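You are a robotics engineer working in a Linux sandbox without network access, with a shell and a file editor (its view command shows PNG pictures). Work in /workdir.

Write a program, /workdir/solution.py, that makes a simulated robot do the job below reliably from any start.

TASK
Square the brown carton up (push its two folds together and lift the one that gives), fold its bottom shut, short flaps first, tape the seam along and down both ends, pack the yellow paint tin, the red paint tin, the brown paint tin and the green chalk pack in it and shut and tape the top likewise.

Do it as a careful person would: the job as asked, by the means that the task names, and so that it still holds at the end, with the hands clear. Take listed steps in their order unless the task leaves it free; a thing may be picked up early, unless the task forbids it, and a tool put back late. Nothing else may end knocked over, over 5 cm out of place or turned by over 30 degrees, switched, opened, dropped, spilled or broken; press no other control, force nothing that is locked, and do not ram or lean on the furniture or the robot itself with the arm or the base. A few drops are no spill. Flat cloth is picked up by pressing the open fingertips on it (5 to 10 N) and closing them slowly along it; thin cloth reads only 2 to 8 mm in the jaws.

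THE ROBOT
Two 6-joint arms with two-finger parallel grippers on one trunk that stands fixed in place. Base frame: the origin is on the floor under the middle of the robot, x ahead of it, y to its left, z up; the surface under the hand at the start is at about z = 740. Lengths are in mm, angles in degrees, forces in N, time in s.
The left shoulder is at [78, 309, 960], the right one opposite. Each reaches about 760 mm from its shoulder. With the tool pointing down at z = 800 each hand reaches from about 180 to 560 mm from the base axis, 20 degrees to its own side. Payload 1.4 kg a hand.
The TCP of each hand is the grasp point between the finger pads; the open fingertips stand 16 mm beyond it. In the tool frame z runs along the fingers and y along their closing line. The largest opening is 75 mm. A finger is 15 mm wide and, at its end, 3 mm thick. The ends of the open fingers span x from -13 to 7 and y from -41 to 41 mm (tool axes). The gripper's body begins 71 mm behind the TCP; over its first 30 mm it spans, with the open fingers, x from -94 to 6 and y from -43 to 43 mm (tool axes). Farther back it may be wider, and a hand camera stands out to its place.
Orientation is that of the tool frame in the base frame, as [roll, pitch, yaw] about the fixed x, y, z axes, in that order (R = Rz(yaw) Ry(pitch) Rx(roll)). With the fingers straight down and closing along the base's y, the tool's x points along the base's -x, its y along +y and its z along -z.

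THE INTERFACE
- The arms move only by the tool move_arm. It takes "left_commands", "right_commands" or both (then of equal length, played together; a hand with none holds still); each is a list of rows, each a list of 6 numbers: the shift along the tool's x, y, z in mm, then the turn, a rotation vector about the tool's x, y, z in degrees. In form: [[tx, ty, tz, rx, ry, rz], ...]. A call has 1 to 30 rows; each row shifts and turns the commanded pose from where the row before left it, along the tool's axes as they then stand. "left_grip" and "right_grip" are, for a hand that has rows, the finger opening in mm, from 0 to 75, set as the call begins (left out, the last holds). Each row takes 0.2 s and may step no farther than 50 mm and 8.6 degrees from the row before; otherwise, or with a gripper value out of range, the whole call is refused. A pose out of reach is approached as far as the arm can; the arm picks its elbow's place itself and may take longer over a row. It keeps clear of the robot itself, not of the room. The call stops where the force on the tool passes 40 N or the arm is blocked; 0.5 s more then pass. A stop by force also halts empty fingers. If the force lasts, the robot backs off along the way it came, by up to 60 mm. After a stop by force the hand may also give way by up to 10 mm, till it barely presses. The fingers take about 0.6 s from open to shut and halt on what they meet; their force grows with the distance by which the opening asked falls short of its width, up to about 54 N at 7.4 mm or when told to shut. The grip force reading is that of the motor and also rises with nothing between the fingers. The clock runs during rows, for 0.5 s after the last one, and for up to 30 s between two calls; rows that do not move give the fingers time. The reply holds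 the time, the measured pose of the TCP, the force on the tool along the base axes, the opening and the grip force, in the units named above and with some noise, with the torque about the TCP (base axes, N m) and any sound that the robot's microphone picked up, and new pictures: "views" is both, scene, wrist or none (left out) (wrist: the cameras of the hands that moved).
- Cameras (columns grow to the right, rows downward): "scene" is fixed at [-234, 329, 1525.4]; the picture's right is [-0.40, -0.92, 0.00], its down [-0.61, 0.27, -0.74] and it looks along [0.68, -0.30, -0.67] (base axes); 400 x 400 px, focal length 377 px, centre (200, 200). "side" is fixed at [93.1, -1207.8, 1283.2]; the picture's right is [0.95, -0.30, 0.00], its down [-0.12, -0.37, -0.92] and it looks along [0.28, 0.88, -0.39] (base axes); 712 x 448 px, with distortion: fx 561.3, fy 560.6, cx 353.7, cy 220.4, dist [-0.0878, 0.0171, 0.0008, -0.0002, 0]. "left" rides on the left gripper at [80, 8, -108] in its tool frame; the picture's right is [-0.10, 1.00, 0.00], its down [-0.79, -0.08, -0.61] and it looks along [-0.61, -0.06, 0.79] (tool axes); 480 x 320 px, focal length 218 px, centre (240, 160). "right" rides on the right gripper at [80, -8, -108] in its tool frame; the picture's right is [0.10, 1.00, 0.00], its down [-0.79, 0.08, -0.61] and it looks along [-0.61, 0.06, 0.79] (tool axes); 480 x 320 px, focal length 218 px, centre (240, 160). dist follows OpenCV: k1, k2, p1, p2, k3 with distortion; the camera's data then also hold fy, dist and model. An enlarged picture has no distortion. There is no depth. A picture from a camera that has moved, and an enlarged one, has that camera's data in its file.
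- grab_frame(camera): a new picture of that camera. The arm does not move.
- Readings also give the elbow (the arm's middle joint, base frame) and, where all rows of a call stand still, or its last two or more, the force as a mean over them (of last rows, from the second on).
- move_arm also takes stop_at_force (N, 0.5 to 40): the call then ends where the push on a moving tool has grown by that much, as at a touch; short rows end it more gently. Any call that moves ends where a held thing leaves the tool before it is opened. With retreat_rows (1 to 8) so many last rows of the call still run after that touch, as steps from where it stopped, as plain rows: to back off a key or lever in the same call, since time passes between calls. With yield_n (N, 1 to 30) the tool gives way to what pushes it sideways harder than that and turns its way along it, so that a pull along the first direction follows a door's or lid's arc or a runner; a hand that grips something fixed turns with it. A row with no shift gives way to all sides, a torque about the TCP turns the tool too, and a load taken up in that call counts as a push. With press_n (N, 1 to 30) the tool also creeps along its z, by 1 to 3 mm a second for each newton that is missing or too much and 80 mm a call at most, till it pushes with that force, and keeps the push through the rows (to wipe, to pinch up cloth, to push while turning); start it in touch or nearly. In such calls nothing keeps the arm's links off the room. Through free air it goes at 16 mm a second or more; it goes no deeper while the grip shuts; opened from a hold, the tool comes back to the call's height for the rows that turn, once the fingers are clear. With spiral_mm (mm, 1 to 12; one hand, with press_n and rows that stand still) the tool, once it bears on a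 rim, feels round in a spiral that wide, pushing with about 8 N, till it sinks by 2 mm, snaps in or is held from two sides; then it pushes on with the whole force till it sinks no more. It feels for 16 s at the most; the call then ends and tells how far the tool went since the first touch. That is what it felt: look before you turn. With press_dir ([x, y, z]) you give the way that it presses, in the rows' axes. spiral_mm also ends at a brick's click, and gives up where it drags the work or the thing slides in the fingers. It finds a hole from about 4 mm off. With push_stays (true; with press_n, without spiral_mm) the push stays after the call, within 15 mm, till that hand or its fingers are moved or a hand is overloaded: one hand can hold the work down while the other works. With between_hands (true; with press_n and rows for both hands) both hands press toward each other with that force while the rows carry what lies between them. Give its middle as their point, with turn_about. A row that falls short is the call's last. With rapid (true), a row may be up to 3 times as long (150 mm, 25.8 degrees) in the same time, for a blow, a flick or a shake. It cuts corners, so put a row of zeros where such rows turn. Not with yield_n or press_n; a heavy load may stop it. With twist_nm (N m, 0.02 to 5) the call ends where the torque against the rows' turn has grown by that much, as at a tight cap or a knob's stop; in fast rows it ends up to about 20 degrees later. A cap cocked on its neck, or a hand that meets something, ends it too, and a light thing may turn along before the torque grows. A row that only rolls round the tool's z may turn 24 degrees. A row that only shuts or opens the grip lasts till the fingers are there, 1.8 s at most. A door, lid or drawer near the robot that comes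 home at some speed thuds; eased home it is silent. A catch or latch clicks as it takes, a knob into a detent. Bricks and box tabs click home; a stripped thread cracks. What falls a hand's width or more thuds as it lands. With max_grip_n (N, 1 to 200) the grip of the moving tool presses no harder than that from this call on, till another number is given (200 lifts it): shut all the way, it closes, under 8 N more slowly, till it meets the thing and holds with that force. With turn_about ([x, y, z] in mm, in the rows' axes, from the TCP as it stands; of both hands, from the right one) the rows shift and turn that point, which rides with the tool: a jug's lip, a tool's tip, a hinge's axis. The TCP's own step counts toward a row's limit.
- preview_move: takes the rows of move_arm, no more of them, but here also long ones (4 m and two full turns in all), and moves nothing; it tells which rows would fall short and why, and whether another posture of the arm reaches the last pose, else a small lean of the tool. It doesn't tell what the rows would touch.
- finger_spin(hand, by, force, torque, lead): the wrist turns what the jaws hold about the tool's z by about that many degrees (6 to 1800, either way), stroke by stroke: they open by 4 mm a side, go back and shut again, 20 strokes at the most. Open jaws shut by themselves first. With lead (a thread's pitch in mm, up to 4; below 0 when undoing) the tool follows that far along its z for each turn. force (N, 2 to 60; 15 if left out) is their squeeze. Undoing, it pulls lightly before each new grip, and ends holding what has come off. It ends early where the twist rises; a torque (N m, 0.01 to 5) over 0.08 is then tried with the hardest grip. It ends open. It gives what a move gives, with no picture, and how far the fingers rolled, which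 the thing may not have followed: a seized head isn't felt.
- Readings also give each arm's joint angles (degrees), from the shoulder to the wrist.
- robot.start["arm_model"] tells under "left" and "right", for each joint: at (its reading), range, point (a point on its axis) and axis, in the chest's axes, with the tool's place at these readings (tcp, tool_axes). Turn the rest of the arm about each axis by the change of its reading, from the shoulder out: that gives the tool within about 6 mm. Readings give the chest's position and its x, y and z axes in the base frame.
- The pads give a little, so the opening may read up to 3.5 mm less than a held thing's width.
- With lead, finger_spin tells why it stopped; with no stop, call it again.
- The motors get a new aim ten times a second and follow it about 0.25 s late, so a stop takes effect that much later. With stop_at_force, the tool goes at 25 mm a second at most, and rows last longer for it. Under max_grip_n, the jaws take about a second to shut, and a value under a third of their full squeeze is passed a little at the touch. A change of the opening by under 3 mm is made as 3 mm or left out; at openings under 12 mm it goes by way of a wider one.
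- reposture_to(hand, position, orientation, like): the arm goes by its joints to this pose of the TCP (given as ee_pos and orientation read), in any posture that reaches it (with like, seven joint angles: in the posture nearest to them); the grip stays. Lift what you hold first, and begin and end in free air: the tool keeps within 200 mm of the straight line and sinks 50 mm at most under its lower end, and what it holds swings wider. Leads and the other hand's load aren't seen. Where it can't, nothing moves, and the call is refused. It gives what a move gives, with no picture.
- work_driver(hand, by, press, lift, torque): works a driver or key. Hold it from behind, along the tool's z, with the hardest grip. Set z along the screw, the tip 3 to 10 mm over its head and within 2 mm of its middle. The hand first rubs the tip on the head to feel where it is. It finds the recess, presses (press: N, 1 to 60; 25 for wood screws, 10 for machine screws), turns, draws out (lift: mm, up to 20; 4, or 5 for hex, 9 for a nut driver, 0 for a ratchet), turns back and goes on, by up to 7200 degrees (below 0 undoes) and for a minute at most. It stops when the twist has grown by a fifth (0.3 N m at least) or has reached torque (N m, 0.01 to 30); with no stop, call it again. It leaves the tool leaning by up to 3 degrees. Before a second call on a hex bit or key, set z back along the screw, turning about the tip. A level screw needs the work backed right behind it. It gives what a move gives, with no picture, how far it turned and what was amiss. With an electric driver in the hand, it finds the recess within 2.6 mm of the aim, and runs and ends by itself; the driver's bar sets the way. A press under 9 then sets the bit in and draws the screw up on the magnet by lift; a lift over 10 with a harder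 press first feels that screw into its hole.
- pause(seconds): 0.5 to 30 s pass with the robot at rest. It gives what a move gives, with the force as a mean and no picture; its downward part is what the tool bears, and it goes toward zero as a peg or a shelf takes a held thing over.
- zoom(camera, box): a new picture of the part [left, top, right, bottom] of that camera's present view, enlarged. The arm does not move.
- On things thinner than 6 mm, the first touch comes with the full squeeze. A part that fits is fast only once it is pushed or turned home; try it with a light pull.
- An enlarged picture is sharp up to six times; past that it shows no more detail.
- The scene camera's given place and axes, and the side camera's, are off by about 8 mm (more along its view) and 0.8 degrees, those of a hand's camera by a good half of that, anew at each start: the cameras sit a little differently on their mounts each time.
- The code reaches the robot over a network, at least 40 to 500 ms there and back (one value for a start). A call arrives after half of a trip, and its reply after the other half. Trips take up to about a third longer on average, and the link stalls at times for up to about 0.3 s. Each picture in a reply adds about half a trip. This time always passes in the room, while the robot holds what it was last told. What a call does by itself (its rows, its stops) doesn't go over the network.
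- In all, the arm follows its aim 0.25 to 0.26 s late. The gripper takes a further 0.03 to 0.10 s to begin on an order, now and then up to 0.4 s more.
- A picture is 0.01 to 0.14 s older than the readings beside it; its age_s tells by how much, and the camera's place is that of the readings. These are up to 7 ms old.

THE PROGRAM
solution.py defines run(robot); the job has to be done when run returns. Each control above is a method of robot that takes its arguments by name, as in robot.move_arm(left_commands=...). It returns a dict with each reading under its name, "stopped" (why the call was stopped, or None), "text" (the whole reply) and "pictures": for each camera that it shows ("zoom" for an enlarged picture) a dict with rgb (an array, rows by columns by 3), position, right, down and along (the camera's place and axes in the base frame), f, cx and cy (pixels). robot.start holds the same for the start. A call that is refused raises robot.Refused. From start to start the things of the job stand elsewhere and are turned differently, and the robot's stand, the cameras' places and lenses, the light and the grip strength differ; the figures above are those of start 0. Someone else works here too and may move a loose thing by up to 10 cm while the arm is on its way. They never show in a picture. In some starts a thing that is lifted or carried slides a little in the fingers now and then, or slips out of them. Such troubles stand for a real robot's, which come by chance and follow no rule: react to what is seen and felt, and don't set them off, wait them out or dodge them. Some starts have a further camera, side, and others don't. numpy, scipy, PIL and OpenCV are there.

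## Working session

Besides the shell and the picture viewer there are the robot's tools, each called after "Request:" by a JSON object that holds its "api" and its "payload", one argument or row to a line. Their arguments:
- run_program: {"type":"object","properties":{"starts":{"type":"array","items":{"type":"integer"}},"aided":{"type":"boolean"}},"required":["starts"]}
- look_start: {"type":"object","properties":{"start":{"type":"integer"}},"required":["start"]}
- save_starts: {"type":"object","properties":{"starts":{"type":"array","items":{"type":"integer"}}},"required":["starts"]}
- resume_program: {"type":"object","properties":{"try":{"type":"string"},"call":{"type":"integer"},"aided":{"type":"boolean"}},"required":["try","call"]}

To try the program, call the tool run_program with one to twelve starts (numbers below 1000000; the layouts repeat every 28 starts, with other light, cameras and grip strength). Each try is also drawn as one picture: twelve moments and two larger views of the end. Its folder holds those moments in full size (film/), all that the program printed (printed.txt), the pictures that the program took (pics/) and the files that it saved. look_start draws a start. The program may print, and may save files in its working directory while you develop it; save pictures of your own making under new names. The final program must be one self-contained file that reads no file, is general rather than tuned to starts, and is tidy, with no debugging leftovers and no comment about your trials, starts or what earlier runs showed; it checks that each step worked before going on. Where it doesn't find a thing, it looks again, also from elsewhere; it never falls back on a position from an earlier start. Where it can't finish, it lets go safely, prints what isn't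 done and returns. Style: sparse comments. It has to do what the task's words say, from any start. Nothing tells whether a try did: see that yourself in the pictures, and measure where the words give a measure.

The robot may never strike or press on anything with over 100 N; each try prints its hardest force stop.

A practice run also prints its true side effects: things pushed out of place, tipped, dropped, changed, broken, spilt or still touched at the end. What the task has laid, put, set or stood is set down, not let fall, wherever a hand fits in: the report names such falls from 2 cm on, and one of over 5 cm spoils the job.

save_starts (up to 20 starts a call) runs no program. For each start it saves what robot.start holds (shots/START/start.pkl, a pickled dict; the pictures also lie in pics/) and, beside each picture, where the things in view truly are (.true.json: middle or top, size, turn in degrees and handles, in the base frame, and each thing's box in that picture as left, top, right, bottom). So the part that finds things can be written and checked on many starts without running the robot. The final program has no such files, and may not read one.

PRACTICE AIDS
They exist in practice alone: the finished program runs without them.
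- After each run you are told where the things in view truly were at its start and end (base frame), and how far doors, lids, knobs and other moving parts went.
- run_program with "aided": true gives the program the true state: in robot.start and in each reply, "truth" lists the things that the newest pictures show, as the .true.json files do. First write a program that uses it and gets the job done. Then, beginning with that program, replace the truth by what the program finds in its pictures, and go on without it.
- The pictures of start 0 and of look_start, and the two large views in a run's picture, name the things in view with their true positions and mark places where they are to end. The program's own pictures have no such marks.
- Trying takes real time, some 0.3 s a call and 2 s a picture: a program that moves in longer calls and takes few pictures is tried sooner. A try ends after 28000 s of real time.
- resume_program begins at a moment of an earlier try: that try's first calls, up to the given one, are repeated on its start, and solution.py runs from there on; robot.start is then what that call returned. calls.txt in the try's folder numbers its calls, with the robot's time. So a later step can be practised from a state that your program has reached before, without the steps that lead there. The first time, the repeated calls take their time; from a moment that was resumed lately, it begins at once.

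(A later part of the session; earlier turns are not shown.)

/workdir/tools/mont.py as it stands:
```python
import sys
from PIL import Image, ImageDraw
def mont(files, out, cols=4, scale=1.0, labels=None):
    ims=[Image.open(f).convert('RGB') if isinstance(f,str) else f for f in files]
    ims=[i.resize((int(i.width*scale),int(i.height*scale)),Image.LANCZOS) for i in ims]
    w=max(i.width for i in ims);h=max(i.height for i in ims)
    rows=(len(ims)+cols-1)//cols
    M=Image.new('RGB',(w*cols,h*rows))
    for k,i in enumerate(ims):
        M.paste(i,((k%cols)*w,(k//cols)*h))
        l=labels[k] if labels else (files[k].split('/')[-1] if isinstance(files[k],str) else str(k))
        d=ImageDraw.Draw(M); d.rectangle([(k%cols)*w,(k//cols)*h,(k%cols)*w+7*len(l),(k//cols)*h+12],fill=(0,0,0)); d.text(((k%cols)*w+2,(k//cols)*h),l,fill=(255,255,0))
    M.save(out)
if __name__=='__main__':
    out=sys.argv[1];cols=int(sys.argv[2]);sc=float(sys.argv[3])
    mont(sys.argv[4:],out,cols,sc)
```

Request:
{"api": "resume_program", "payload": {
  "try": "025_start6",
  "call": 35,
  "aided": true
}}

```text
start 6: the program ran to its end; ended at 57 s after 26 calls; force stops 0; side effects: none; picture: runs/036_start6/film.png
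truly, at the start (base frame, mm): brown carton middle [420.0, -60.0, 742.0], turned -90.0 degrees; yellow paint tin middle [457.0, 199.0, 759.0], turned 2.0 degrees; brown carton inside top [375.0, -60.0, 813.0], turned -90.0 degrees; red paint tin middle [604.0, 130.0, 759.0], turned -175.0 degrees; brown paint tin middle [474.0, 302.0, 759.0], turned -159.0 degrees; green chalk pack middle [342.0, 296.0, 753.0], turned -70.0 degrees; brown carton left bottom flap middle [338.0, -30.0, 748.0], turned to 0.0 degrees (shut 90.0, open 0.0); brown carton front bottom flap middle [334.0, -60.0, 742.0], turned to 0.0 degrees (shut 90.0, open 0.0); brown carton left wall middle [420.0, -30.0, 748.0], turned to 2.0 degrees (shut 90.0, open 0.0); brown carton back bottom flap middle [334.0, -200.0, 751.0], turned to 0.0 degrees (shut 90.0, open 0.0); brown carton right bottom flap middle [338.0, -230.0, 744.0], turned to -0.0 degrees (shut 90.0, open 0.0); brown carton back wall middle [420.0, -200.0, 751.0], turned to 178.0 degrees (shut 90.0, open 0.0); brown carton left top flap middle [502.0, -30.0, 748.0], turned to 0.0 degrees (shut 90.0, open 0.0); brown carton front top flap middle [506.0, -60.0, 742.0], turned to 0.0 degrees (shut 90.0, open 0.0); brown carton right wall middle [420.0, -230.0, 744.0], turned to 2.0 degrees (shut 90.0, open 0.0); brown carton back top flap middle [506.0, -200.0, 751.0], turned to 0.0 degrees (shut 90.0, open 0.0)
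truly, at the end (base frame, mm): brown carton middle [355.0, -120.0, 861.0], turned -65.0 degrees; yellow paint tin middle [457.0, 199.0, 759.0], turned 2.0 degrees; brown carton inside top [420.0, -90.0, 906.0], turned -65.0 degrees; red paint tin middle [604.0, 130.0, 759.0], turned -175.0 degrees; brown paint tin middle [474.0, 302.0, 759.0], turned -159.0 degrees; green chalk pack middle [342.0, 296.0, 753.0], turned -70.0 degrees; brown carton right bottom flap middle [468.0, -197.0, 944.0], turned to -0.0 degrees (shut 90.0, open 0.0); brown carton left bottom flap middle [382.0, -12.0, 944.0], turned to 0.0 degrees (shut 90.0, open 0.0); brown carton back bottom flap middle [498.0, -88.0, 948.0], turned to -4.4 degrees (shut 90.0, open 0.0); brown carton right wall middle [468.0, -197.0, 861.0], turned to 76.8 degrees (shut 90.0, open 0.0); brown carton front bottom flap middle [356.0, -120.0, 948.0], turned to 1.0 degrees (shut 90.0, open 0.0); brown carton left wall middle [382.0, -12.0, 861.0], turned to 76.8 degrees (shut 90.0, open 0.0); brown carton back wall middle [495.0, -89.0, 861.0], turned to 103.2 degrees (shut 90.0, open 0.0); brown carton right top flap middle [468.0, -197.0, 779.0], turned to -0.0 degrees (shut 90.0, open 0.0); brown carton front top flap middle [356.0, -120.0, 775.0], turned to 1.2 degrees (shut 90.0, open 0.0); brown carton left top flap middle [382.0, -12.0, 779.0], turned to 0.0 degrees (shut 90.0, open 0.0)
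truly, parts that move: brown carton left bottom flap turns from 90 (shut) to 0 (open) degrees: 0 at the start, 0 to 0 on the way, 0 at the end; brown carton front bottom flap turns from 90 (shut) to 0 (open) degrees: 0 at the start, 0 to 1 on the way, 1 at the end; brown carton left wall turns from 90 (shut) to 0 (open) degrees: 2 at the start, 2 to 85.3 on the way, 76.8 at the end; brown carton back bottom flap turns from 90 (shut) to 0 (open) degrees: 0 at the start, -19 to 0 on the way, -4.4 at the end; brown carton right bottom flap turns from 90 (shut) to 0 (open) degrees: -0 at the start, -0 to -0 on the way, -0 at the end; brown carton back wall turns from 90 (shut) to 0 (open) degrees: 178 at the start, 94.7 to 178 on the way, 103.2 at the end; brown carton left top flap turns from 90 (shut) to 0 (open) degrees: 0 at the start, 0 to 0 on the way, 0 at the end; brown carton front top flap turns from 90 (shut) to 0 (open) degrees: 0 at the start, 0 to 4.6 on the way, 1.2 at the end
  39 l p [289.8  49.8 904. ] err [-2.5  0.4 -2.9] rot [ 0.4  0.4 -0.3] F [1.4 1.9 5.1] w 69.8
  40 l p [325.9  12.6 885.8] err [ 0.1  2.7 -2.7] rot [0.3 0.1 0.5] F [-2.5  1.8  2. ] w 69.8
  T 41 brown[423, -36, 742]y-91t0 th=85
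  43 l p [332.5   6.2 916.1] err [ 6.7 -3.7 17.6] rot [-2.  -2.9 -0.1] F [-0.7  0.8 -1.3] w 2.5
  T 44 brown[414, -35, 748]y-91t5 kb=-19 red t[454, -456, 769]y10t0 th=82
  46 l p [367.3 -16.4 995.6] err [ -1.3   5.4 -10.8] rot [1.4 0.9 0.4] F [-4.2  4.6 -3.3] w 2.5
  T 48 brown[376, -48, 813]y-82t31 insid[376, -52, 897]y-82t kb=-7 th=83
[-10.8  10.2 -12.8] [-1.2  2.1  1.9]
  49 l p [ 427.9  -31.  1028.3] err [-1.2  3.9 -8.9] rot [1.  0.9 0.3] F [-6.8  4.8 -4.8] w 2.5
  T 51 brown[355, -87, 865]y-73t61 insid[395, -79, 939]y-73t kb=-7 th=83
[-9.7  7.8 -8.7] [-0.7  1.2  2.6]
  52 l p [479.8 -25.  989.9] err [-0.   6.6 -5.7] rot [1.2 0.4 0.4] F [-3.2  2.  -1.8] w 2.5
  T 54 brown[357, -120, 881]y-65t88 insid[422, -93, 928]y-65t kb=-8 th=83
[-4.5 12.  -8.5] [2.  0.3 2.8]
  55 l p [474.3 -38.5 968.1] err [ 0.4 -4.1  2.1] rot [-1.1 -0.3 -0. ] F [ 5.  -2.6  0.7] w 2.5
  T 57 brown[356, -120, 862]y-65t89 insid[420, -91, 908]y-65t th=77
[-4.5  4.5  2. ] [1.3 0.3 0.3]
  59 l p [ 458.4    5.1 1006.2] err [ 2.5  1.  -2.2] rot [-0.1 -0.1  0.5] F [ 6.5 -5.1  2.4] w 39.4
  T 61 brown[355, -120, 861]y-65t90 insid[420, -90, 906]y-65t kb=-4 th=77
[-5.   5.5 -0.5] [-0.   0.1 -0. ]
```

```bash
cd /workdir; ls; ls src dev tools; cat src/10_base.py
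```

```text
__pycache__
dev
pics
runs
scratch
shots
solution.py
src
start0
tools
dev:
dev.py
e1.py
e10.py
e11.py
e12.py
e13.py
e14.py
e15.py
e2.py
e3.py
e4.py
e5.py
e6.py
e7.py
e8.py
e9.py
f1.py
f10.py
f11.py
f2.py
f3.py
f4.py
f5.py
f6.py
f7.py
f8.py
f9.py
kin.py
lib0.py
lib1.py

src:
10_base.py

tools:
b.sh
calfit.py
calfit2.py
geo.py
mont.py
tops.py
ut.py
v.sh
import cv2
import numpy as np
from scipy.ndimage import map_coordinates
from scipy.optimize import least_squares, minimize
from scipy.spatial.transform import Rotation

TABLE = 740.0
SIDE = {'left': 1, 'right': -1}
LIMITS = np.array([[-148, 173], [-88, 118], [37, 175], [-88, 88], [2, 178], [-118, 118]], float)
STIFFNESS = np.array([80, 80, 80, 10.5, 10.5, 10])
DOWN = np.diag([-1.0, 1.0, -1.0])
TIP = np.array([0.0, 0.0, 16.0])
UP = np.array([0.0, 0.0, 1.0])


class Trouble(Exception):
    pass


def V(*a):
    return np.array(a, float)


def unit(v):
    return v / np.linalg.norm(v, axis=-1, keepdims=True)


def sin(a):
    return np.sin(np.radians(a))


def cos(a):
    return np.cos(np.radians(a))


def atan(y, x):
    return np.degrees(np.arctan2(y, x))


def wrap(a, period=360):
    return (a + period / 2) % period - period / 2


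def Rx(a):
    return np.array([[1, 0, 0], [0, cos(a), -sin(a)], [0, sin(a), cos(a)]])


def Ry(a):
    return np.array([[cos(a), 0, sin(a)], [0, 1, 0], [-sin(a), 0, cos(a)]])


def Rz(a):
    return np.array([[cos(a), -sin(a), 0], [sin(a), cos(a), 0], [0, 0, 1]])


def turn(vector):
    return cv2.Rodrigues(np.radians(np.array(vector, float)))[0]


def rotvec(R):
    return Rotation.from_matrix(R).as_rotvec(degrees=True)


class Pose:
    """A frame, with the force (N) and moment (N m) that a hand is to exert there."""

    def __init__(self, p, R=np.eye(3), wrench=np.zeros(6)):
        self.p, self.R, self.wrench = np.array(p, float), R, wrench

    def __matmul__(self, other):
        return Pose(self.p + self.R @ other.p, self.R @ other.R)

    def __call__(self, *point):
        return np.asarray(point[0] if len(point) == 1 else point, float) @ self.R.T + self.p

    def inverse(self):
        return Pose(-self.R.T @ self.p, self.R.T)

    def moved(self, *by):
        return Pose(self.p + (by[0] if len(by) == 1 else V(*by)), self.R, self.wrench)

    def pushing(self, force, at=TIP):
        force = np.asarray(force, float)
        return Pose(self.p, self.R, self.wrench + np.r_[force, np.cross(self.R @ at / 1000, force)])

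    def toward(self, other, t):
        return Pose(self.p + t * (other.p - self.p), turn(t * rotvec(other.R @ self.R.T)) @ self.R,
                    self.wrench + t * (other.wrench - self.wrench))


def place(point, R, at=TIP):
    return Pose(point - R @ np.asarray(at, float), R)


# ---------------------------------------------------------------- arms

def chain(side, q):
    s = SIDE[side]
    base = V(60, 300 * s, 960)
    R = Rz(-s * q[0])
    points, axes = [base, base + 20 * R[:, 0]], [-s * UP] + [R[:, 1]] * 3
    for angle, link in zip(q[1:4], ((0, 0, 264), (-60, 0, 245), (0, 0, 74))):
        R = R @ Ry(angle)
        points.append(points[-1] + R @ link)
    axes.append(-s * R[:, 0])
    R = R @ Rx(-s * (q[4] - 90)) @ Rz(-s * q[5])
    points.append(points[-1])
    axes.append(-s * R[:, 2])
    return Pose(points[-1] + R @ (44, 0, 166.3), R), np.array(points), np.array(axes)


def fk(side, q):
    return chain(side, q)[0]


def ik(side, pose):
    s = SIDE[side]
    wrist = pose(-44, 0, -166.3) - V(60, 300 * s, 960)
    bearing = atan(wrist[1], wrist[0])
    M = Rz(-bearing) @ pose.R
    yaw = -np.degrees(np.arcsin(np.clip(M[1, 2], -1, 1)))
    pitch = wrap(atan(M[0, 2], M[2, 2]) - 120) + 120
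    N = Rx(-yaw) @ Ry(-pitch) @ M
    x, y = np.hypot(*wrist[:2]) - 20 - 74 * sin(pitch), wrist[2] - 74 * cos(pitch)
    upper, fore = 264, np.hypot(60, 245)
    c = (x * x + y * y - upper ** 2 - fore ** 2) / (2 * upper * fore)
    bend = np.degrees(np.arccos(np.clip(c, -1, 1)))
    shoulder = atan(x, y) - atan(fore * sin(bend), upper + fore * cos(bend))
    elbow = bend + 13.76 - 200 * max(0, c - 1)
    return V(-s * bearing, shoulder, elbow, pitch - shoulder - elbow, 90 - s * yaw, -s * atan(N[1, 0], N[0, 0]))


def torques(side, q, wrench):
    tool, points, axes = chain(side, q)
    return (axes * (np.cross((tool.p - points) / 1000, wrench[:3]) + wrench[3:])).sum(1)


def slack(q):
    return float(np.minimum(q - LIMITS[:, 0], LIMITS[:, 1] - q).min())


FINGER = np.array([[0, 2, 11, 6], [-2, 3, -2, 8], [-7, 5, -18, 12], [-12, 8, -38, 18], [-45, 4, -42, 14],
                   [-75, 4, -52, 13], [-92, 4, -58, 9]], float)
PALM = np.array([[x, y, -76, 22] for x in (-14, -44, -74) for y in (-23, 23)] +
                [[-44, 0, z, 33] for z in (-110, -140, -170)] +
                [[25, 0, -100, 12], [55, 0, -106, 12], [87, 0, -115, 28]], float)


def hand_balls(width):
    finger, palm = FINGER + (0, width / 2, 0, 0), PALM * (1, 1 + width / 110, 1, 1)
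    return np.vstack([finger, finger * (1, -1, 1, 1), palm])


def balls(side, q, hand):
    """The hand and the arm as rows of centre and radius."""
    tool, p, axes = chain(side, q)
    out = SIDE[side] * axes[4]
    arm = [p[4] + 50 * out, p[4] + 85 * out, (p[3] + p[4]) / 2 + 60 * out, p[3]]
    arm += [p[2] + k * (p[3] - p[2]) for k in (0, 0.25, 0.5, 0.75)]
    return np.c_[np.vstack([tool(hand[:, :3]), arm]), np.r_[hand[:, 3], 35, 35, 30, 45, 60, 55, 50, 45]]


class Block:
    def __init__(self, pose, *half):
        self.pose, self.half = pose, V(*half)

    def gap(self, balls):
        d = np.abs((balls[:, :3] - self.pose.p) @ self.pose.R) - self.half
        return (np.linalg.norm(np.maximum(d, 0), axis=1) + np.minimum(d.max(1), 0) - balls[:, 3]).min()


def gap_between(a, b):
    return (np.linalg.norm(a[:, None, :3] - b[None, :, :3], axis=2) - a[:, None, 3] - b[None, :, 3]).min()


def find_way(start, goal, gap, room=25):
    """Joint postures from start to goal that keep clear, by two random trees grown toward each other."""
    ends = [(q, min(gap(q) - 3, room)) for q in (start, goal)]

    def free(a, b):
        n = int(np.abs(b - a).max() / 2.5) + 1
        for k in np.random.default_rng(n).permutation(n):
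            q = a + (b - a) * (k + 1) / n
            if gap(q) < min([room] + [g + max(0, np.abs(q - e).max() - 8) for e, g in ends]):
                return False
        return True

    if free(start, goal):
        return [goal]
    rng = np.random.default_rng(0)
    trees = [[[start]], [[goal]]]
    for i in range(1500):
        own, other = trees[i % 2], trees[1 - i % 2]
        aim = np.clip(start + (goal - start) * rng.random() + rng.normal(0, 15 + i / 20, 6), *(LIMITS + (4, -4)).T)
        near = min(own, key=lambda way: np.linalg.norm(way[-1] - aim))
        q = near[-1] + (aim - near[-1]) * min(1, 35 / np.linalg.norm(aim - near[-1]))
        if not free(near[-1], q):
            continue
        own.append(near + [q])
        link = min(other, key=lambda way: np.linalg.norm(way[-1] - q))
        if free(q, link[-1]):
            rest = (own[-1] + link[::-1])[::1 - 2 * (i % 2)]
            way = [start]
            while len(rest) > 1:
                rest = rest[next(k for k in range(len(rest) - 1, 0, -1) if k == 1 or free(rest[0], rest[k])):]
                way.append(rest[0])
            return way[1:]
    raise Trouble('no clear way for the arm')


class Arm:
    def __init__(self, side, reply):
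        self.side = side
        self.offset, self.base, self.tool = np.zeros(6), np.zeros(3), np.zeros(3)
        self.friction = V(0.5, 0.55, 0.5, 0.3, 0.3, 0.3)
        self.load, self.held = None, np.zeros((0, 4))
        self.read(reply)
        self.reset()

    def read(self, reply):
        h = self.side
        R = Rotation.from_euler('xyz', reply[h + '_orientation'], degrees=True).as_matrix()
        self.reading = Pose(reply[h + '_ee_pos'], R)
        self.q = ik(h, self.reading)
        self.force = np.array(reply.get(h + '_mean force', reply[h + '_contact_force']), float)
        self.width = reply[h + '_gripper_width']

    def reset(self):
        self.command, self.aim = self.reading, self.pose
        self.q_aim, self.heading, self.bias = self.q, np.zeros(6), np.zeros(6)

    def true(self, q):
        pose = fk(self.side, q + self.offset)
        return Pose(pose(self.tool) + self.base, pose.R)

    @property
    def pose(self):
        return self.true(self.q)

    def joints(self, pose):
        return ik(self.side, Pose(pose(-self.tool) - self.base, pose.R)) - self.offset

    def steer(self, pose):
        """The command that makes the soft joints rest at this pose under its wrench, their load and friction."""
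        if self.load:
            pose = pose.pushing(self.load[0] * UP, self.load[1])
        q = self.joints(pose)
        if slack(q) < 0: print('LIMIT', self.side, pose.p, q)  #DEV
        if slack(q) < -15:
            raise Trouble('out of reach')
        q = np.clip(q, *LIMITS.T)
        self.heading = np.clip(self.heading + (q - self.q_aim) / 0.3, -1, 1)
        self.bias = self.bias * np.exp(-np.abs(q - self.q_aim).max() / 30)
        self.q_aim = q
        q = q + self.bias + self.heading * self.friction + np.degrees(torques(self.side, q, pose.wrench) / STIFFNESS)
        if slack(q) < -1: print('LIMITF', self.side, pose.p, q)  #DEV
        return fk(self.side, np.clip(q, *LIMITS.T))

    def trim(self):
        error = self.q_aim - self.q
        wrong = np.abs(error) > 0.06
        self.heading = np.where(wrong & (self.heading * np.sign(error) < 0.6), 0.6 * np.sign(error), self.heading)
        self.bias = np.clip(self.bias + wrong * error, -2.5, 2.5)

    def row(self, command):
        step = self.command.inverse() @ command
        self.command = command
        return np.r_[step.p, rotvec(step.R)]


class Body:
    def __init__(self, robot):
        self.robot, self.reply = robot, robot.start
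        self.arms = {h: Arm(h, robot.start) for h in SIDE}
        self.left, self.right = self.arms['left'], self.arms['right']
        self.blocks = {}

    def take(self, reply):
        self.reply = reply
        for arm in self.arms.values():
            arm.read(reply)
        return reply

    def move(self, left=None, right=None, step=30.0, swing=6.0, rest=0, **options):
        """Leads the hands through their poses in step. Returns False if the call was stopped."""
        ways = {h: list(w) if isinstance(w, (list, tuple)) else [w]
                for h, w in (('left', left), ('right', right)) if w is not None}
        for h in SIDE:
            if h + '_grip' in options:
                ways.setdefault(h, [self.arms[h].aim])
        commands = {h: [] for h in ways}
        for i in range(max(map(len, ways.values()))):
            legs = {h: (self.arms[h].aim, w[min(i, len(w) - 1)]) for h, w in ways.items()}
            n = int(np.ceil(max(max(np.linalg.norm(b.p - a.p) / step, np.linalg.norm(rotvec(b.R @ a.R.T)) / swing,
                                    np.linalg.norm((b.wrench - a.wrench)[:3]) / 3, 1) for a, b in legs.values())))
            for h, (a, b) in legs.items():
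                commands[h] += [self.arms[h].steer(a.toward(b, k / n)) for k in range(1, n + 1)]
                self.arms[h].aim = b
        return self.send(commands, rest, **options)

    def gap(self, side, width=None, ignore=()):
        """How far a posture keeps from the table, the things and the other arm."""
        arm, other = self.arms[side], self.arms['left' if side == 'right' else 'right']
        hand = np.vstack([hand_balls(arm.width if width is None else width), arm.held])
        shift = np.r_[arm.base, 0]
        others = balls(other.side, other.q + other.offset, np.vstack([hand_balls(other.width), other.held]))
        blocks = [block for name, block in self.blocks.items() if name not in ignore]

        def gap(q):
            own = balls(side, q + arm.offset, hand) + shift
            found = [(own[:, 2] - own[:, 3]).min() - TABLE] + [block.gap(own) for block in blocks]
            return min(found + ([] if 'arm' in ignore else [gap_between(own, others) - 10]))
        return gap

    def travel(self, side, pose, grip=None, ignore=(), **options):
        arm = self.arms[side]
        goal = np.clip(arm.joints(pose), *LIMITS.T)
        way = [arm.q_aim] + find_way(arm.q_aim, goal, self.gap(side, max(arm.width, grip or 0), ignore))
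        poses = []
        for a, b in zip(way, way[1:]):
            n = int(max(np.abs(b - a).max() / 7, np.linalg.norm(arm.true(b).p - arm.true(a).p) / 40)) + 1
            poses += [arm.true(a + (b - a) * k / n) for k in range(1, n + 1)]
        if grip is not None:
            options[side + '_grip'] = grip
        return self.move(**{side: poses}, step=48, swing=8.3, **options)

    def settle(self, *hands, within=0.7):
        """Takes out what the joints fall short of their aim in free air."""
        for _ in range(5):
            arms = [a for a in map(self.arms.get, hands) if np.linalg.norm(a.pose.p - a.aim.p) > within]
            if not arms:
                break
            for arm in arms:
                arm.trim()
            self.move(**{arm.side: arm.aim for arm in arms})

    def send(self, commands, rest=0, **options):
        rows = {h: [] for h in commands}
        for poses in zip(*commands.values()):
            starts = [self.arms[h].command for h in commands]
            n = int(np.ceil(max(max(np.linalg.norm(b.p - a.p) / 49, np.linalg.norm(rotvec(b.R @ a.R.T)) / 8.4, 1)
                                for a, b in zip(starts, poses))))
            for h, a, b in zip(commands, starts, poses):
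                rows[h] += [self.arms[h].row(a.toward(b, k / n)).tolist() for k in range(1, n + 1)]
        for h in rows:
            rows[h] += [[0.0] * 6] * rest
        count = len(next(iter(rows.values())))
        views = options.pop('views', None)
        for i in range(0, count, 30):
            if views and i + 30 >= count:
                options['views'] = views
            reply = self.take(self.robot.move_arm(**{h + '_commands': r[i:i + 30] for h, r in rows.items()}, **options))
            if reply['stopped']:
                print('STOP', reply['stopped'])  #DEV
                for h in rows:
                    self.arms[h].reset()
                return False
        return True
```

```bash
cd /workdir; cat dev/dev.py; cat tools/b.sh; cat dev/f6.py; cat dev/f11.py
```

```text
import pickle, os, copy
np.set_printoptions(precision=1, suppress=True, linewidth=200)
CAL6={'right':dict(offset=V(-0.34,0.21,0.34,1.38,-0.88,1.85),tool=V(2.5,-1,0),base=V(12.29,-2.78,-2.29)),
      'left':dict(offset=V(-0.4,-0.81,1.12,-1.98,0.08,-2.24),tool=V(6,1,-1),base=V(-5.69,1.11,0.51))}
class Counter:
    def __init__(s,robot,n=0): s._r=robot; s.n=n; s.start=robot.start; s.Refused=robot.Refused
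    def __getattr__(s,k):
        f=getattr(s._r,k)
        def g(**kw):
            r=f(**kw); s.n+=1; return r
        return g
def dump(o):
    if isinstance(o,Pose): return ('POSE',o.p,o.R,o.wrench)
    if isinstance(o,dict): return {k:dump(v) for k,v in o.items()}
    return o
def undump(o):
    if isinstance(o,tuple) and len(o)==4 and isinstance(o[0],str) and o[0]=='POSE': return Pose(*o[1:])
    if isinstance(o,dict): return {k:undump(v) for k,v in o.items()}
    return o
class Dev(Body):
    def __init__(s,robot,state=None,cal=CAL6):
        super().__init__(Counter(robot,state[1] if state else 0)); s.states={}; s.keep={}; s.jlog=[]
        for h,a in s.arms.items(): a.__dict__.update(cal[h]); a.reset()
        if state:
            s.states={k:v for k,v in pickle.load(open(f'/workdir/runs/{state[0]}/states.pkl','rb')).items() if k<=state[1]}
            st=undump(s.states[max(s.states)]); s.keep=st['keep']
            for h,a in s.arms.items(): a.__dict__.update(st[h])
    def send(s,commands,rest=0,say=False,tr=False,**o):
        ok=super().send(commands,rest,**o)
        s.states[s.robot.n]=dump(dict(keep=dict(s.keep),**{h:dict(a.__dict__) for h,a in s.arms.items()})); pickle.dump(s.states,open('states.pkl','wb'))
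        for h in commands:
            a=s.arms[h]; s.jlog.append((h,a.q-a.q_aim,a.heading,a.aim.wrench))
            if say: print(' ',s.robot.n,h[0],'p',a.pose.p,'err',a.pose.p-a.aim.p,'rot',rotvec(a.pose.R@a.aim.R.T),'F',a.force,'w',a.width)
        for l in s.reply['text'].split('\n'):
            if 'ound' in l or 'heard' in l: print('  ',s.robot.n,l)
        pickle.dump(s.jlog,open('jlog.pkl','wb'))
        if tr: s.truth()
        return ok
    def truth(s,cams=('side',),say=True):
        s.th=getattr(s,'th',{}); o={}
        for c in cams:
            for t in s.robot.grab_frame(camera=c).get('truth',[]):
                n=t['name'].replace('brown carton ',''); s.th[n]=t
                if 'now' in t:
                    if n in('left wall','right wall'): o['th']=f"th={t['now']:.0f}"
                    elif 'flap' in n and abs(t['now'])>2.5: o[n]=''.join(w[0] for w in n.replace('back','k').split()[:2])+f"={t['now']:.0f}"
                elif n in('brown carton','inside','red tape gun'): o[n]=f"{n[:5]}{[int(x) for x in t.get('centre',t.get('top'))]}y{t['yaw']:.0f}t{t.get('tilt','')}"
                elif 'tin' not in n and 'chalk' not in n: o[n]=str(t)
        if say: print('  T',s.robot.n,*sorted(o.values()))
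        return s.th
    def carton(s,say=False):
        t=s.truth(('side','scene'),say); g=lambda n: V(*t[n]['centre'])
        s.blocks.update({n:Block(Pose(x['centre'],Rz(x['yaw'])),*V(*x['size'])/2) for n,x in t.items() if 'tin' in n or 'chalk' in n or 'gun' in n})
        u=unit(g('right wall')-g('left wall')); c=(g('right wall')+g('left wall'))/2; n=unit(g('back wall')-g('brown carton')); n=unit(n-u*(n@u))
        return Pose(c,np.c_[u,np.cross(n,u),n])
    def zoom(s,cam,P,half):
        pic=s.robot.start['pictures'].get(cam) or pickle.load(open('/workdir/shots/6/start.pkl','rb'))['pictures'][cam]
        d=P-pic['position']; z=d@pic['along']; u=V(pic['cx']+pic['f']*(d@pic['right'])/z,pic['cy']+pic['f']*(d@pic['down'])/z)
        H,W=pic['rgb'].shape[:2]; hy=half*pic['f']/z; hx=hy*W/H
        return s.robot.zoom(camera=cam,box=[int(max(0,u[0]-hx)),int(max(0,u[1]-hy)),int(min(W,u[0]+hx)),int(min(H,u[1]+hy))])
#!/bin/bash
cd /workdir; cat src/10_base.py dev/dev.py "$@" > solution.py; python3 -m py_compile solution.py
def run(robot):
    b=Dev(robot)
    C=Pose((420,-60,TABLE),Rz(-90)); U=C.R
    ci=lambda p: C.inverse()(p)
    EDGE=V(0,3,16)
    def L(u,z,F=0,N=0,lean=30): return place(C(u,0,z),Rx(-lean)@DOWN).pushing(U@V(F,0,-N))
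    def R(u,z,F=0,N=0,lean=30): return place(C(u,0,z),Rx(lean)@DOWN,EDGE).pushing(U@V(-F,0,-N))
    b.move(L(-112,100),R(255,100),left_grip=0,right_grip=0)
    b.move([L(-112,12),L(-106,2,0,8)],[R(252,12),R(252,0,0,4)],step=15)
    zt=ci(b.right.pose(EDGE))[2]-3
    b.move(right=[R(252,zt+11.5),R(244,zt+11.5)],step=6); b.settle('right')
    b.move(right=R(234,zt+11.5,4),step=3,say=1)
    b.move(L(-106,2,21,8),R(234,zt+11.5,21),say=1)
    u0=ci(b.right.pose(EDGE))[0]+7; z0=zt+11.5-5
    print('u0',u0)
    def arc(th,scale=1,out=0):
        H=np.interp(th,[0,12,25,40,60,95,105,120,145],[21,21,14,9,6,4.5,3.2,2,1])*scale
        N=np.interp(th,[0,12,25,40,60,95,105,120,145],[0,1.8,2.6,2.7,2.8,3.5,6,6,4.5])*scale
        return R(u0-140+140*cos(th)-H/3+out,z0+140*sin(th),H,N)
    cur=2
    for th in (12,40,70,95,105,120,135,145):
        ths=np.linspace(cur,th,int((th-cur)/4)+2)[1:]; cur=th
        if th==120: b.move([L(-130,10,lean=50),L(-200,60,lean=45),L(-250,160,lean=30)],tr=1)
        b.move([L(-106,2,np.interp(t,[12,40,95,105],[21,9,4,0]),np.interp(t,[12,60],[8,3]),np.interp(t,[40,100],[30,48])) for t in ths] if th<=105 else None,[arc(t) for t in ths],step=12,say=1)
        b.truth(); print('   fold',ci(b.right.pose(EDGE)))
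        if th in (70,120,145): b.zoom('side',b.right.pose.p,150)
    b.move(right=[arc(t,max(0,(t-100)/45),max(0,100-t)) for t in range(140,74,-5)],tr=1)
    b.move(right=b.right.aim.moved(0,-40,60),tr=1)
def grasp(along,beta,bend,depth=54):
    n,t=V(0,0,1),V(1,0,0); d=V(0,-1,0)*cos(bend)+n*sin(bend); y=n*cos(bend)+V(0,1,0)*sin(bend)
    z=-(d*cos(beta)+t*sin(beta))
    return Pose(n*71.7+V(0,-50.5,0)+d*depth+t*along,np.c_[np.cross(y,z),y,z])
def run(robot):
    b=Dev(robot,('025_start6',35))
    B=b.carton(); B=Pose(B.p+B.R@V(0,0,0),Rz(atan(B.R[1,0],B.R[0,0]))); b.blocks['box']=Block(B,104,122,74)
    G=lambda bend: grasp(-50,-45,bend)
    g=B@G(28); g=g.moved(0,0,-22)
    b.travel('left',g@Pose((0,0,-55)),70,say=1)
    b.move(left=g,step=12,say=1,tr=1); b.zoom('scene',g.p,200)
    b.move(left=[g.moved(0,0,10)]*3,left_grip=0,say=1,tr=1); b.zoom('scene',g.p,200)
    def at(ph):
        z=740+73.5*cos(ph)+121.5*sin(ph)+np.interp(ph,[0,20,90],[0,20,30])
        return Pose((np.interp(ph,[0,90],[B.p[0],430]),np.interp(ph,[0,90],[B.p[1],-110]),z),Rz(np.interp(ph,[0,90],[-91,-65]))@Rx(-ph)),np.interp(ph,[0,30,90],[25,8,7])
    for p0,p1 in ((0,30),(30,60),(60,90)):
        W=[at(p) for p in np.linspace(p0,p1,7)[1:]]
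        b.move([w@G(m) for w,m in W],say=1); c=b.carton(True); w=W[-1][0]; print(c.p-w.p,rotvec(w.R.T@c.R))
    w=w.moved(0,0,-30)
    b.move([w@G(7),w@G(0)],step=8,swing=3,say=1); c=b.carton(True); print(c.p-w.p,rotvec(w.R.T@c.R))
    b.move(left=[w@G(0)]*2,left_grip=40); b.move(left=w@G(0)@Pose((0,0,-60)),say=1);  c=b.carton(True); print(c.p-w.p,rotvec(w.R.T@c.R))
```

```bash
cd /workdir; ls runs | tail -5; ls runs/036_start6 runs/036_start6/film runs/036_start6/pics | head -60; cat shots/6/pics/*scene.true.json | head -120; cat tools/v.sh
```

```text
032_start6
033_start6
034_start6
035_start6
036_start6
runs/036_start6:
calls.txt
film
film.png
jlog.pkl
pics
printed.txt
solution.py
states.pkl

runs/036_start6/film:
00_35s.png
01_35s.png
02_42s.png
03_42s.png
04_49s.png
05_49s.png
06_51s.png
07_53s.png
08_55s.png
09_55s.png
10_57s.png
11_57s.png

runs/036_start6/pics:
043_side.json
043_side.png
044_side.json
044_side.png
045_scene.json
045_scene.png
050_side.json
050_side.png
051_zoom.json
051_zoom.png
053_side.json
053_side.png
054_zoom.json
054_zoom.png
057_side.json
057_side.png
058_scene.json
058_scene.png
060_side.json
060_side.png
061_scene.json
061_scene.png
063_side.json
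063_side.png
064_scene.json
064_scene.png
066_side.json
066_side.png
067_scene.json
067_scene.png
070_side.json
070_side.png
071_scene.json
071_scene.png
{"time_s": 0.0, "things": [{"name": "brown carton", "centre": [420.0, -60.0, 742.0], "size": [200.0, 101.0, 4.0], "yaw": -90.0, "tilt": 0, "foot_top_z": [740.0, 743.0]}, {"name": "yellow paint tin", "centre": [457.0, 199.0, 759.0], "size": [50.0, 50.0, 38.0], "yaw": 2.0, "tilt": 0, "foot_top_z": [740.0, 778.0], "box": [159, 158, 177, 180]}, {"name": "brown carton inside", "top": [375.0, -60.0, 813.0], "size": [188.0, 128.0], "yaw": -90.0}, {"name": "red paint tin", "centre": [604.0, 130.0, 759.0], "size": [50.0, 50.0, 38.0], "yaw": -175.0, "tilt": 0, "foot_top_z": [740.0, 778.0], "box": [217, 163, 235, 185]}, {"name": "brown paint tin", "centre": [474.0, 302.0, 759.0], "size": [50.0, 50.0, 38.0], "yaw": -159.0, "tilt": 0, "foot_top_z": [740.0, 778.0], "box": [156, 134, 173, 155]}, {"name": "green chalk pack", "centre": [342.0, 296.0, 753.0], "size": [75.0, 45.0, 26.0], "yaw": -70.0, "tilt": 0, "foot_top_z": [740.0, 766.0]}, {"name": "brown carton left bottom flap", "centre": [338.0, -30.0, 748.0], "handles": [[310.0, -52.0, 749.0]], "moves": "turns", "axis": [0.0, -1.0, 0.03], "pivot": [373.0, -30.0, 748.0], "now": 0.0, "shut_open": [90.0, 0.0], "box": [125, 223, 166, 274]}, {"name": "brown carton front bottom flap", "centre": [334.0, -60.0, 742.0], "handles": [[306.0, -28.0, 742.0]], "moves": "turns", "axis": [0.0, 1.0, 0.0], "pivot": [369.0, -60.0, 742.0], "now": 0.0, "shut_open": [90.0, 0.0], "box": [124, 230, 165, 276]}, {"name": "brown carton left wall", "centre": [420.0, -30.0, 748.0], "moves": "turns", "axis": [-1.0, 0.0, 0.0], "pivot": [420.0, -100.0, 749.0], "now": 2.0, "shut_open": [90.0, 0.0], "box": [152, 213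, 205, 266]}, {"name": "brown carton back bottom flap", "centre": [334.0, -200.0, 751.0], "handles": [[306.0, -232.0, 751.0]], "moves": "turns", "axis": [0.0, -1.0, 0.0], "pivot": [369.0, -200.0, 751.0], "now": 0.0, "shut_open": [90.0, 0.0], "box": [135, 268, 189, 358]}, {"name": "brown carton right bottom flap", "centre": [338.0, -230.0, 744.0], "handles": [[310.0, -208.0, 743.0]], "moves": "turns", "axis": [0.0, 1.0, -0.03], "pivot": [373.0, -230.0, 744.0], "now": -0.0, "shut_open": [90.0, 0.0]}, {"name": "brown carton back wall", "centre": [420.0, -200.0, 751.0], "moves": "turns", "axis": [-1.0, 0.0, 0.0], "pivot": [420.0, -300.0, 749.0], "now": 178.0, "shut_open": [90.0, 0.0], "box": [164, 255, 237, 349]}, {"name": "brown carton left top flap", "centre": [502.0, -30.0, 748.0], "handles": [[530.0, -30.0, 748.0]], "moves": "turns", "axis": [0.0, 1.0, -0.03], "pivot": [467.0, -30.0, 748.0], "now": 0.0, "shut_open": [90.0, 0.0], "box": [189, 207, 232, 255]}, {"name": "brown carton front top flap", "centre": [506.0, -60.0, 742.0], "handles": [[534.0, -60.0, 742.0]], "moves": "turns", "axis": [0.0, -1.0, 0.0], "pivot": [471.0, -60.0, 742.0], "now": 0.0, "shut_open": [90.0, 0.0], "box": [206, 208, 233, 256]}, {"name": "brown carton right wall", "centre": [420.0, -230.0, 744.0], "moves": "turns", "axis": [-1.0, 0.0, 0.0], "pivot": [420.0, -160.0, 743.0], "now": 2.0, "shut_open": [90.0, 0.0], "box": [192, 335, 235, 349]}, {"name": "brown carton back top flap", "centre": [506.0, -200.0, 751.0], "handles": [[534.0, -200.0, 751.0]], "moves": "turns", "axis": [0.0, 1.0, 0.0], "pivot": [471.0, -200.0, 751.0], "now": 0.0, "shut_open": [90.0, 0.0], "box": [207, 248, 268, 332]}]}#!/bin/bash
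# v.sh cols scale pattern... : montage from the newest run (or $D)
cd /workdir; rm -f scratch/a.png; D=${D:-$(ls -dt runs/*/|head -1)}; c=$1; s=$2; shift 2; F=(); for p in "$@"; do F+=($(eval ls $D/pics/$p.png)); done
python3 tools/mont.py scratch/a.png $c $s "${F[@]}"
```

View /workdir/start0/pics/000_scene.png

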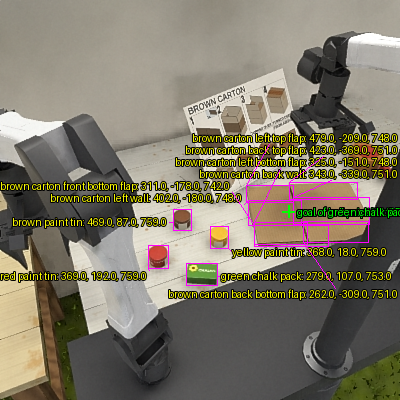

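```bash
cd /workdir; D=runs/036_start6/ tools/v.sh 2 1 '070_side' '071_scene'; cat runs/036_start6/printed.txt | tail -20; grep -l . runs/*/pics/*zoom.png | head -20; cat dev/lib1.py | head -80
```

```text
  39 l p [289.8  49.8 904. ] err [-2.5  0.4 -2.9] rot [ 0.4  0.4 -0.3] F [1.4 1.9 5.1] w 69.8
  40 l p [325.9  12.6 885.8] err [ 0.1  2.7 -2.7] rot [0.3 0.1 0.5] F [-2.5  1.8  2. ] w 69.8
  T 41 brown[423, -36, 742]y-91t0 th=85
  43 l p [332.5   6.2 916.1] err [ 6.7 -3.7 17.6] rot [-2.  -2.9 -0.1] F [-0.7  0.8 -1.3] w 2.5
  T 44 brown[414, -35, 748]y-91t5 kb=-19 red t[454, -456, 769]y10t0 th=82
  46 l p [367.3 -16.4 995.6] err [ -1.3   5.4 -10.8] rot [1.4 0.9 0.4] F [-4.2  4.6 -3.3] w 2.5
  T 48 brown[376, -48, 813]y-82t31 insid[376, -52, 897]y-82t kb=-7 th=83
[-10.8  10.2 -12.8] [-1.2  2.1  1.9]
  49 l p [ 427.9  -31.  1028.3] err [-1.2  3.9 -8.9] rot [1.  0.9 0.3] F [-6.8  4.8 -4.8] w 2.5
  T 51 brown[355, -87, 865]y-73t61 insid[395, -79, 939]y-73t kb=-7 th=83
[-9.7  7.8 -8.7] [-0.7  1.2  2.6]
  52 l p [479.8 -25.  989.9] err [-0.   6.6 -5.7] rot [1.2 0.4 0.4] F [-3.2  2.  -1.8] w 2.5
  T 54 brown[357, -120, 881]y-65t88 insid[422, -93, 928]y-65t kb=-8 th=83
[-4.5 12.  -8.5] [2.  0.3 2.8]
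  55 l p [474.3 -38.5 968.1] err [ 0.4 -4.1  2.1] rot [-1.1 -0.3 -0. ] F [ 5.  -2.6  0.7] w 2.5
  T 57 brown[356, -120, 862]y-65t89 insid[420, -91, 908]y-65t th=77
[-4.5  4.5  2. ] [1.3 0.3 0.3]
  59 l p [ 458.4    5.1 1006.2] err [ 2.5  1.  -2.2] rot [-0.1 -0.1  0.5] F [ 6.5 -5.1  2.4] w 39.4
  T 61 brown[355, -120, 861]y-65t90 insid[420, -90, 906]y-65t kb=-4 th=77
[-5.   5.5 -0.5] [-0.   0.1 -0. ]
runs/003_start1/pics/001_zoom.png
runs/003_start1/pics/002_zoom.png
runs/003_start1/pics/003_zoom.png
runs/003_start1/pics/004_zoom.png
runs/004_start1/pics/009_zoom.png
runs/005_start13/pics/001_zoom.png
runs/005_start13/pics/002_zoom.png
runs/005_start2/pics/001_zoom.png
runs/005_start2/pics/002_zoom.png
runs/005_start25/pics/001_zoom.png
runs/005_start25/pics/002_zoom.png
runs/006_start22/pics/002_zoom.png
runs/006_start22/pics/003_zoom.png
runs/006_start22/pics/004_zoom.png
runs/008_start1/pics/002_zoom.png
runs/008_start1/pics/004_zoom.png
runs/008_start1/pics/007_zoom.png
runs/008_start1/pics/009_zoom.png
runs/008_start1/pics/012_zoom.png
runs/010_start1/pics/001_zoom.png
CAL6={'right':dict(off=V(-0.34,0.21,0.34,1.38,-0.88,1.85),ct=V(2.5,-1,0),base=V(12.29,-2.78,-2.29)),
      'left':dict(off=V(-0.4,-0.81,1.12,-1.98,0.08,-2.24),ct=V(6,1,-1),base=V(-5.69,1.11,0.51))}
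class TBot(Bot):
    def __init__(s,robot,cal=CAL6,state=None):
        super().__init__(robot); s.cal=cal; s.log=[]; s.tgt={h:s.true(h) for h in SGN}
        if state:
            st=pickle.load(open(state[0],'rb'))[state[1]]; s.cmd=st['cmd']; s.tgt=st['tgt']; s.n=state[1]
        s.states={}
    def true(s,h,pose=None):
        c=s.cal[h]; p,R=fk(h,ik(h,*(pose or s.pose(h)))+c['off']); return p+R@c['ct']+c['base'],R
    def read(s,h,p,R):
        c=s.cal[h]; q=ik(h,np.asarray(p,float)-c['base']-R@c['ct'],R)-c['off']
        if np.minimum(q-LIM[:,0],LIM[:,1]-q).min()<0: print('LIMIT',h,p,q)
        return fk(h,q)
    def mv(s,left=None,right=None,say=True,tr=False,**kw):
        W={}
        for h,w in (('left',left),('right',right)):
            if w: W[h]=[s.read(h,*x) for x in w]; s.tgt[h]=w[-1]
        r=s.go(**W,say=False,**kw)
        if r['stopped']:
            for h in W: s.cmd[h]=s.pose(h)
        s.log.append(({k:v for k,v in r.items() if k not in('pictures','text')},dict(s.cmd)))
        s.states[s.n]=dict(cmd=dict(s.cmd),tgt=dict(s.tgt)); pickle.dump(s.states,open('states.pkl','wb')); pickle.dump(s.log,open('log.pkl','wb'))
        if say:
            for h in W:
                p,R=s.true(h); print(s.n,h[0],'p',p,'err',p-s.tgt[h][0],'rot',lg(R@s.tgt[h][1].T),'F',r[h+'_contact_force'],'w',r[h+'_gripper_width'],*[l for l in r['text'].split('\n') if 'sound' in l or 'heard' in l])
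        if tr: s.truth(r)
        return r
    def truth(s,r=None):
        if r is None or not r.get('pictures'): r=s.grab('scene')
        o=[]
        for t in r.get('truth',[]):
            n=t['name'].replace('brown carton ','')
            if 'now' in t: o.append(''.join(w[0] for w in n.split())+('k' if 'back' in n else '')+f"={t['now']:.0f}")
            elif n in('brown carton','red tape gun'): o.append(f"{n}{t['centre']} yaw{t['yaw']} tilt{t.get('tilt')}")
        print('   T',' '.join(sorted(o))); return r
def at(P,R,local): return (np.asarray(P,float)-R@V(*local),R)
TIP=(0,0,16)
KP=V(80,80,80,10.5,10.5,10)
def jac(h,q):
    p,R=fk(h,q); J=[]
    for e in np.eye(6):
        p2,R2=fk(h,q+0.01*e); J.append(np.r_[(p2-p)/np.radians(.01)/1000,lg(R2@R.T)/.01])
    return np.array(J)
def push(h,pose,F,local=(0,0,0)):
    p,R=pose; q=ik(h,p,R); F=np.asarray(F,float)
    return fk(h,q+np.degrees(jac(h,q)@np.r_[F,np.cross(R@V(*local)/1000,F)]/KP))
def comp(A,B): return (A[0]+A[1]@B[0],A[1]@B[1])
def inv(A): return (-A[1].T@A[0],A[1].T)
ROLLER=V(105,-62,0)
def gunpose(P,yaw,lean):
    G=Rz(yaw)@Ry(-lean)@np.array([[0,1,0],[0,0,-1],[-1,0,0.]])
    return (np.asarray(P,float)-G@ROLLER,G)
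def wrench(h,pose,loads):
    p,R=pose; q=ik(h,p,R); W=sum(np.r_[F,np.cross(R@np.asarray(l,float)/1000,F)] for F,l in loads)
    return fk(h,q+np.degrees(jac(h,q)@W/KP))
```

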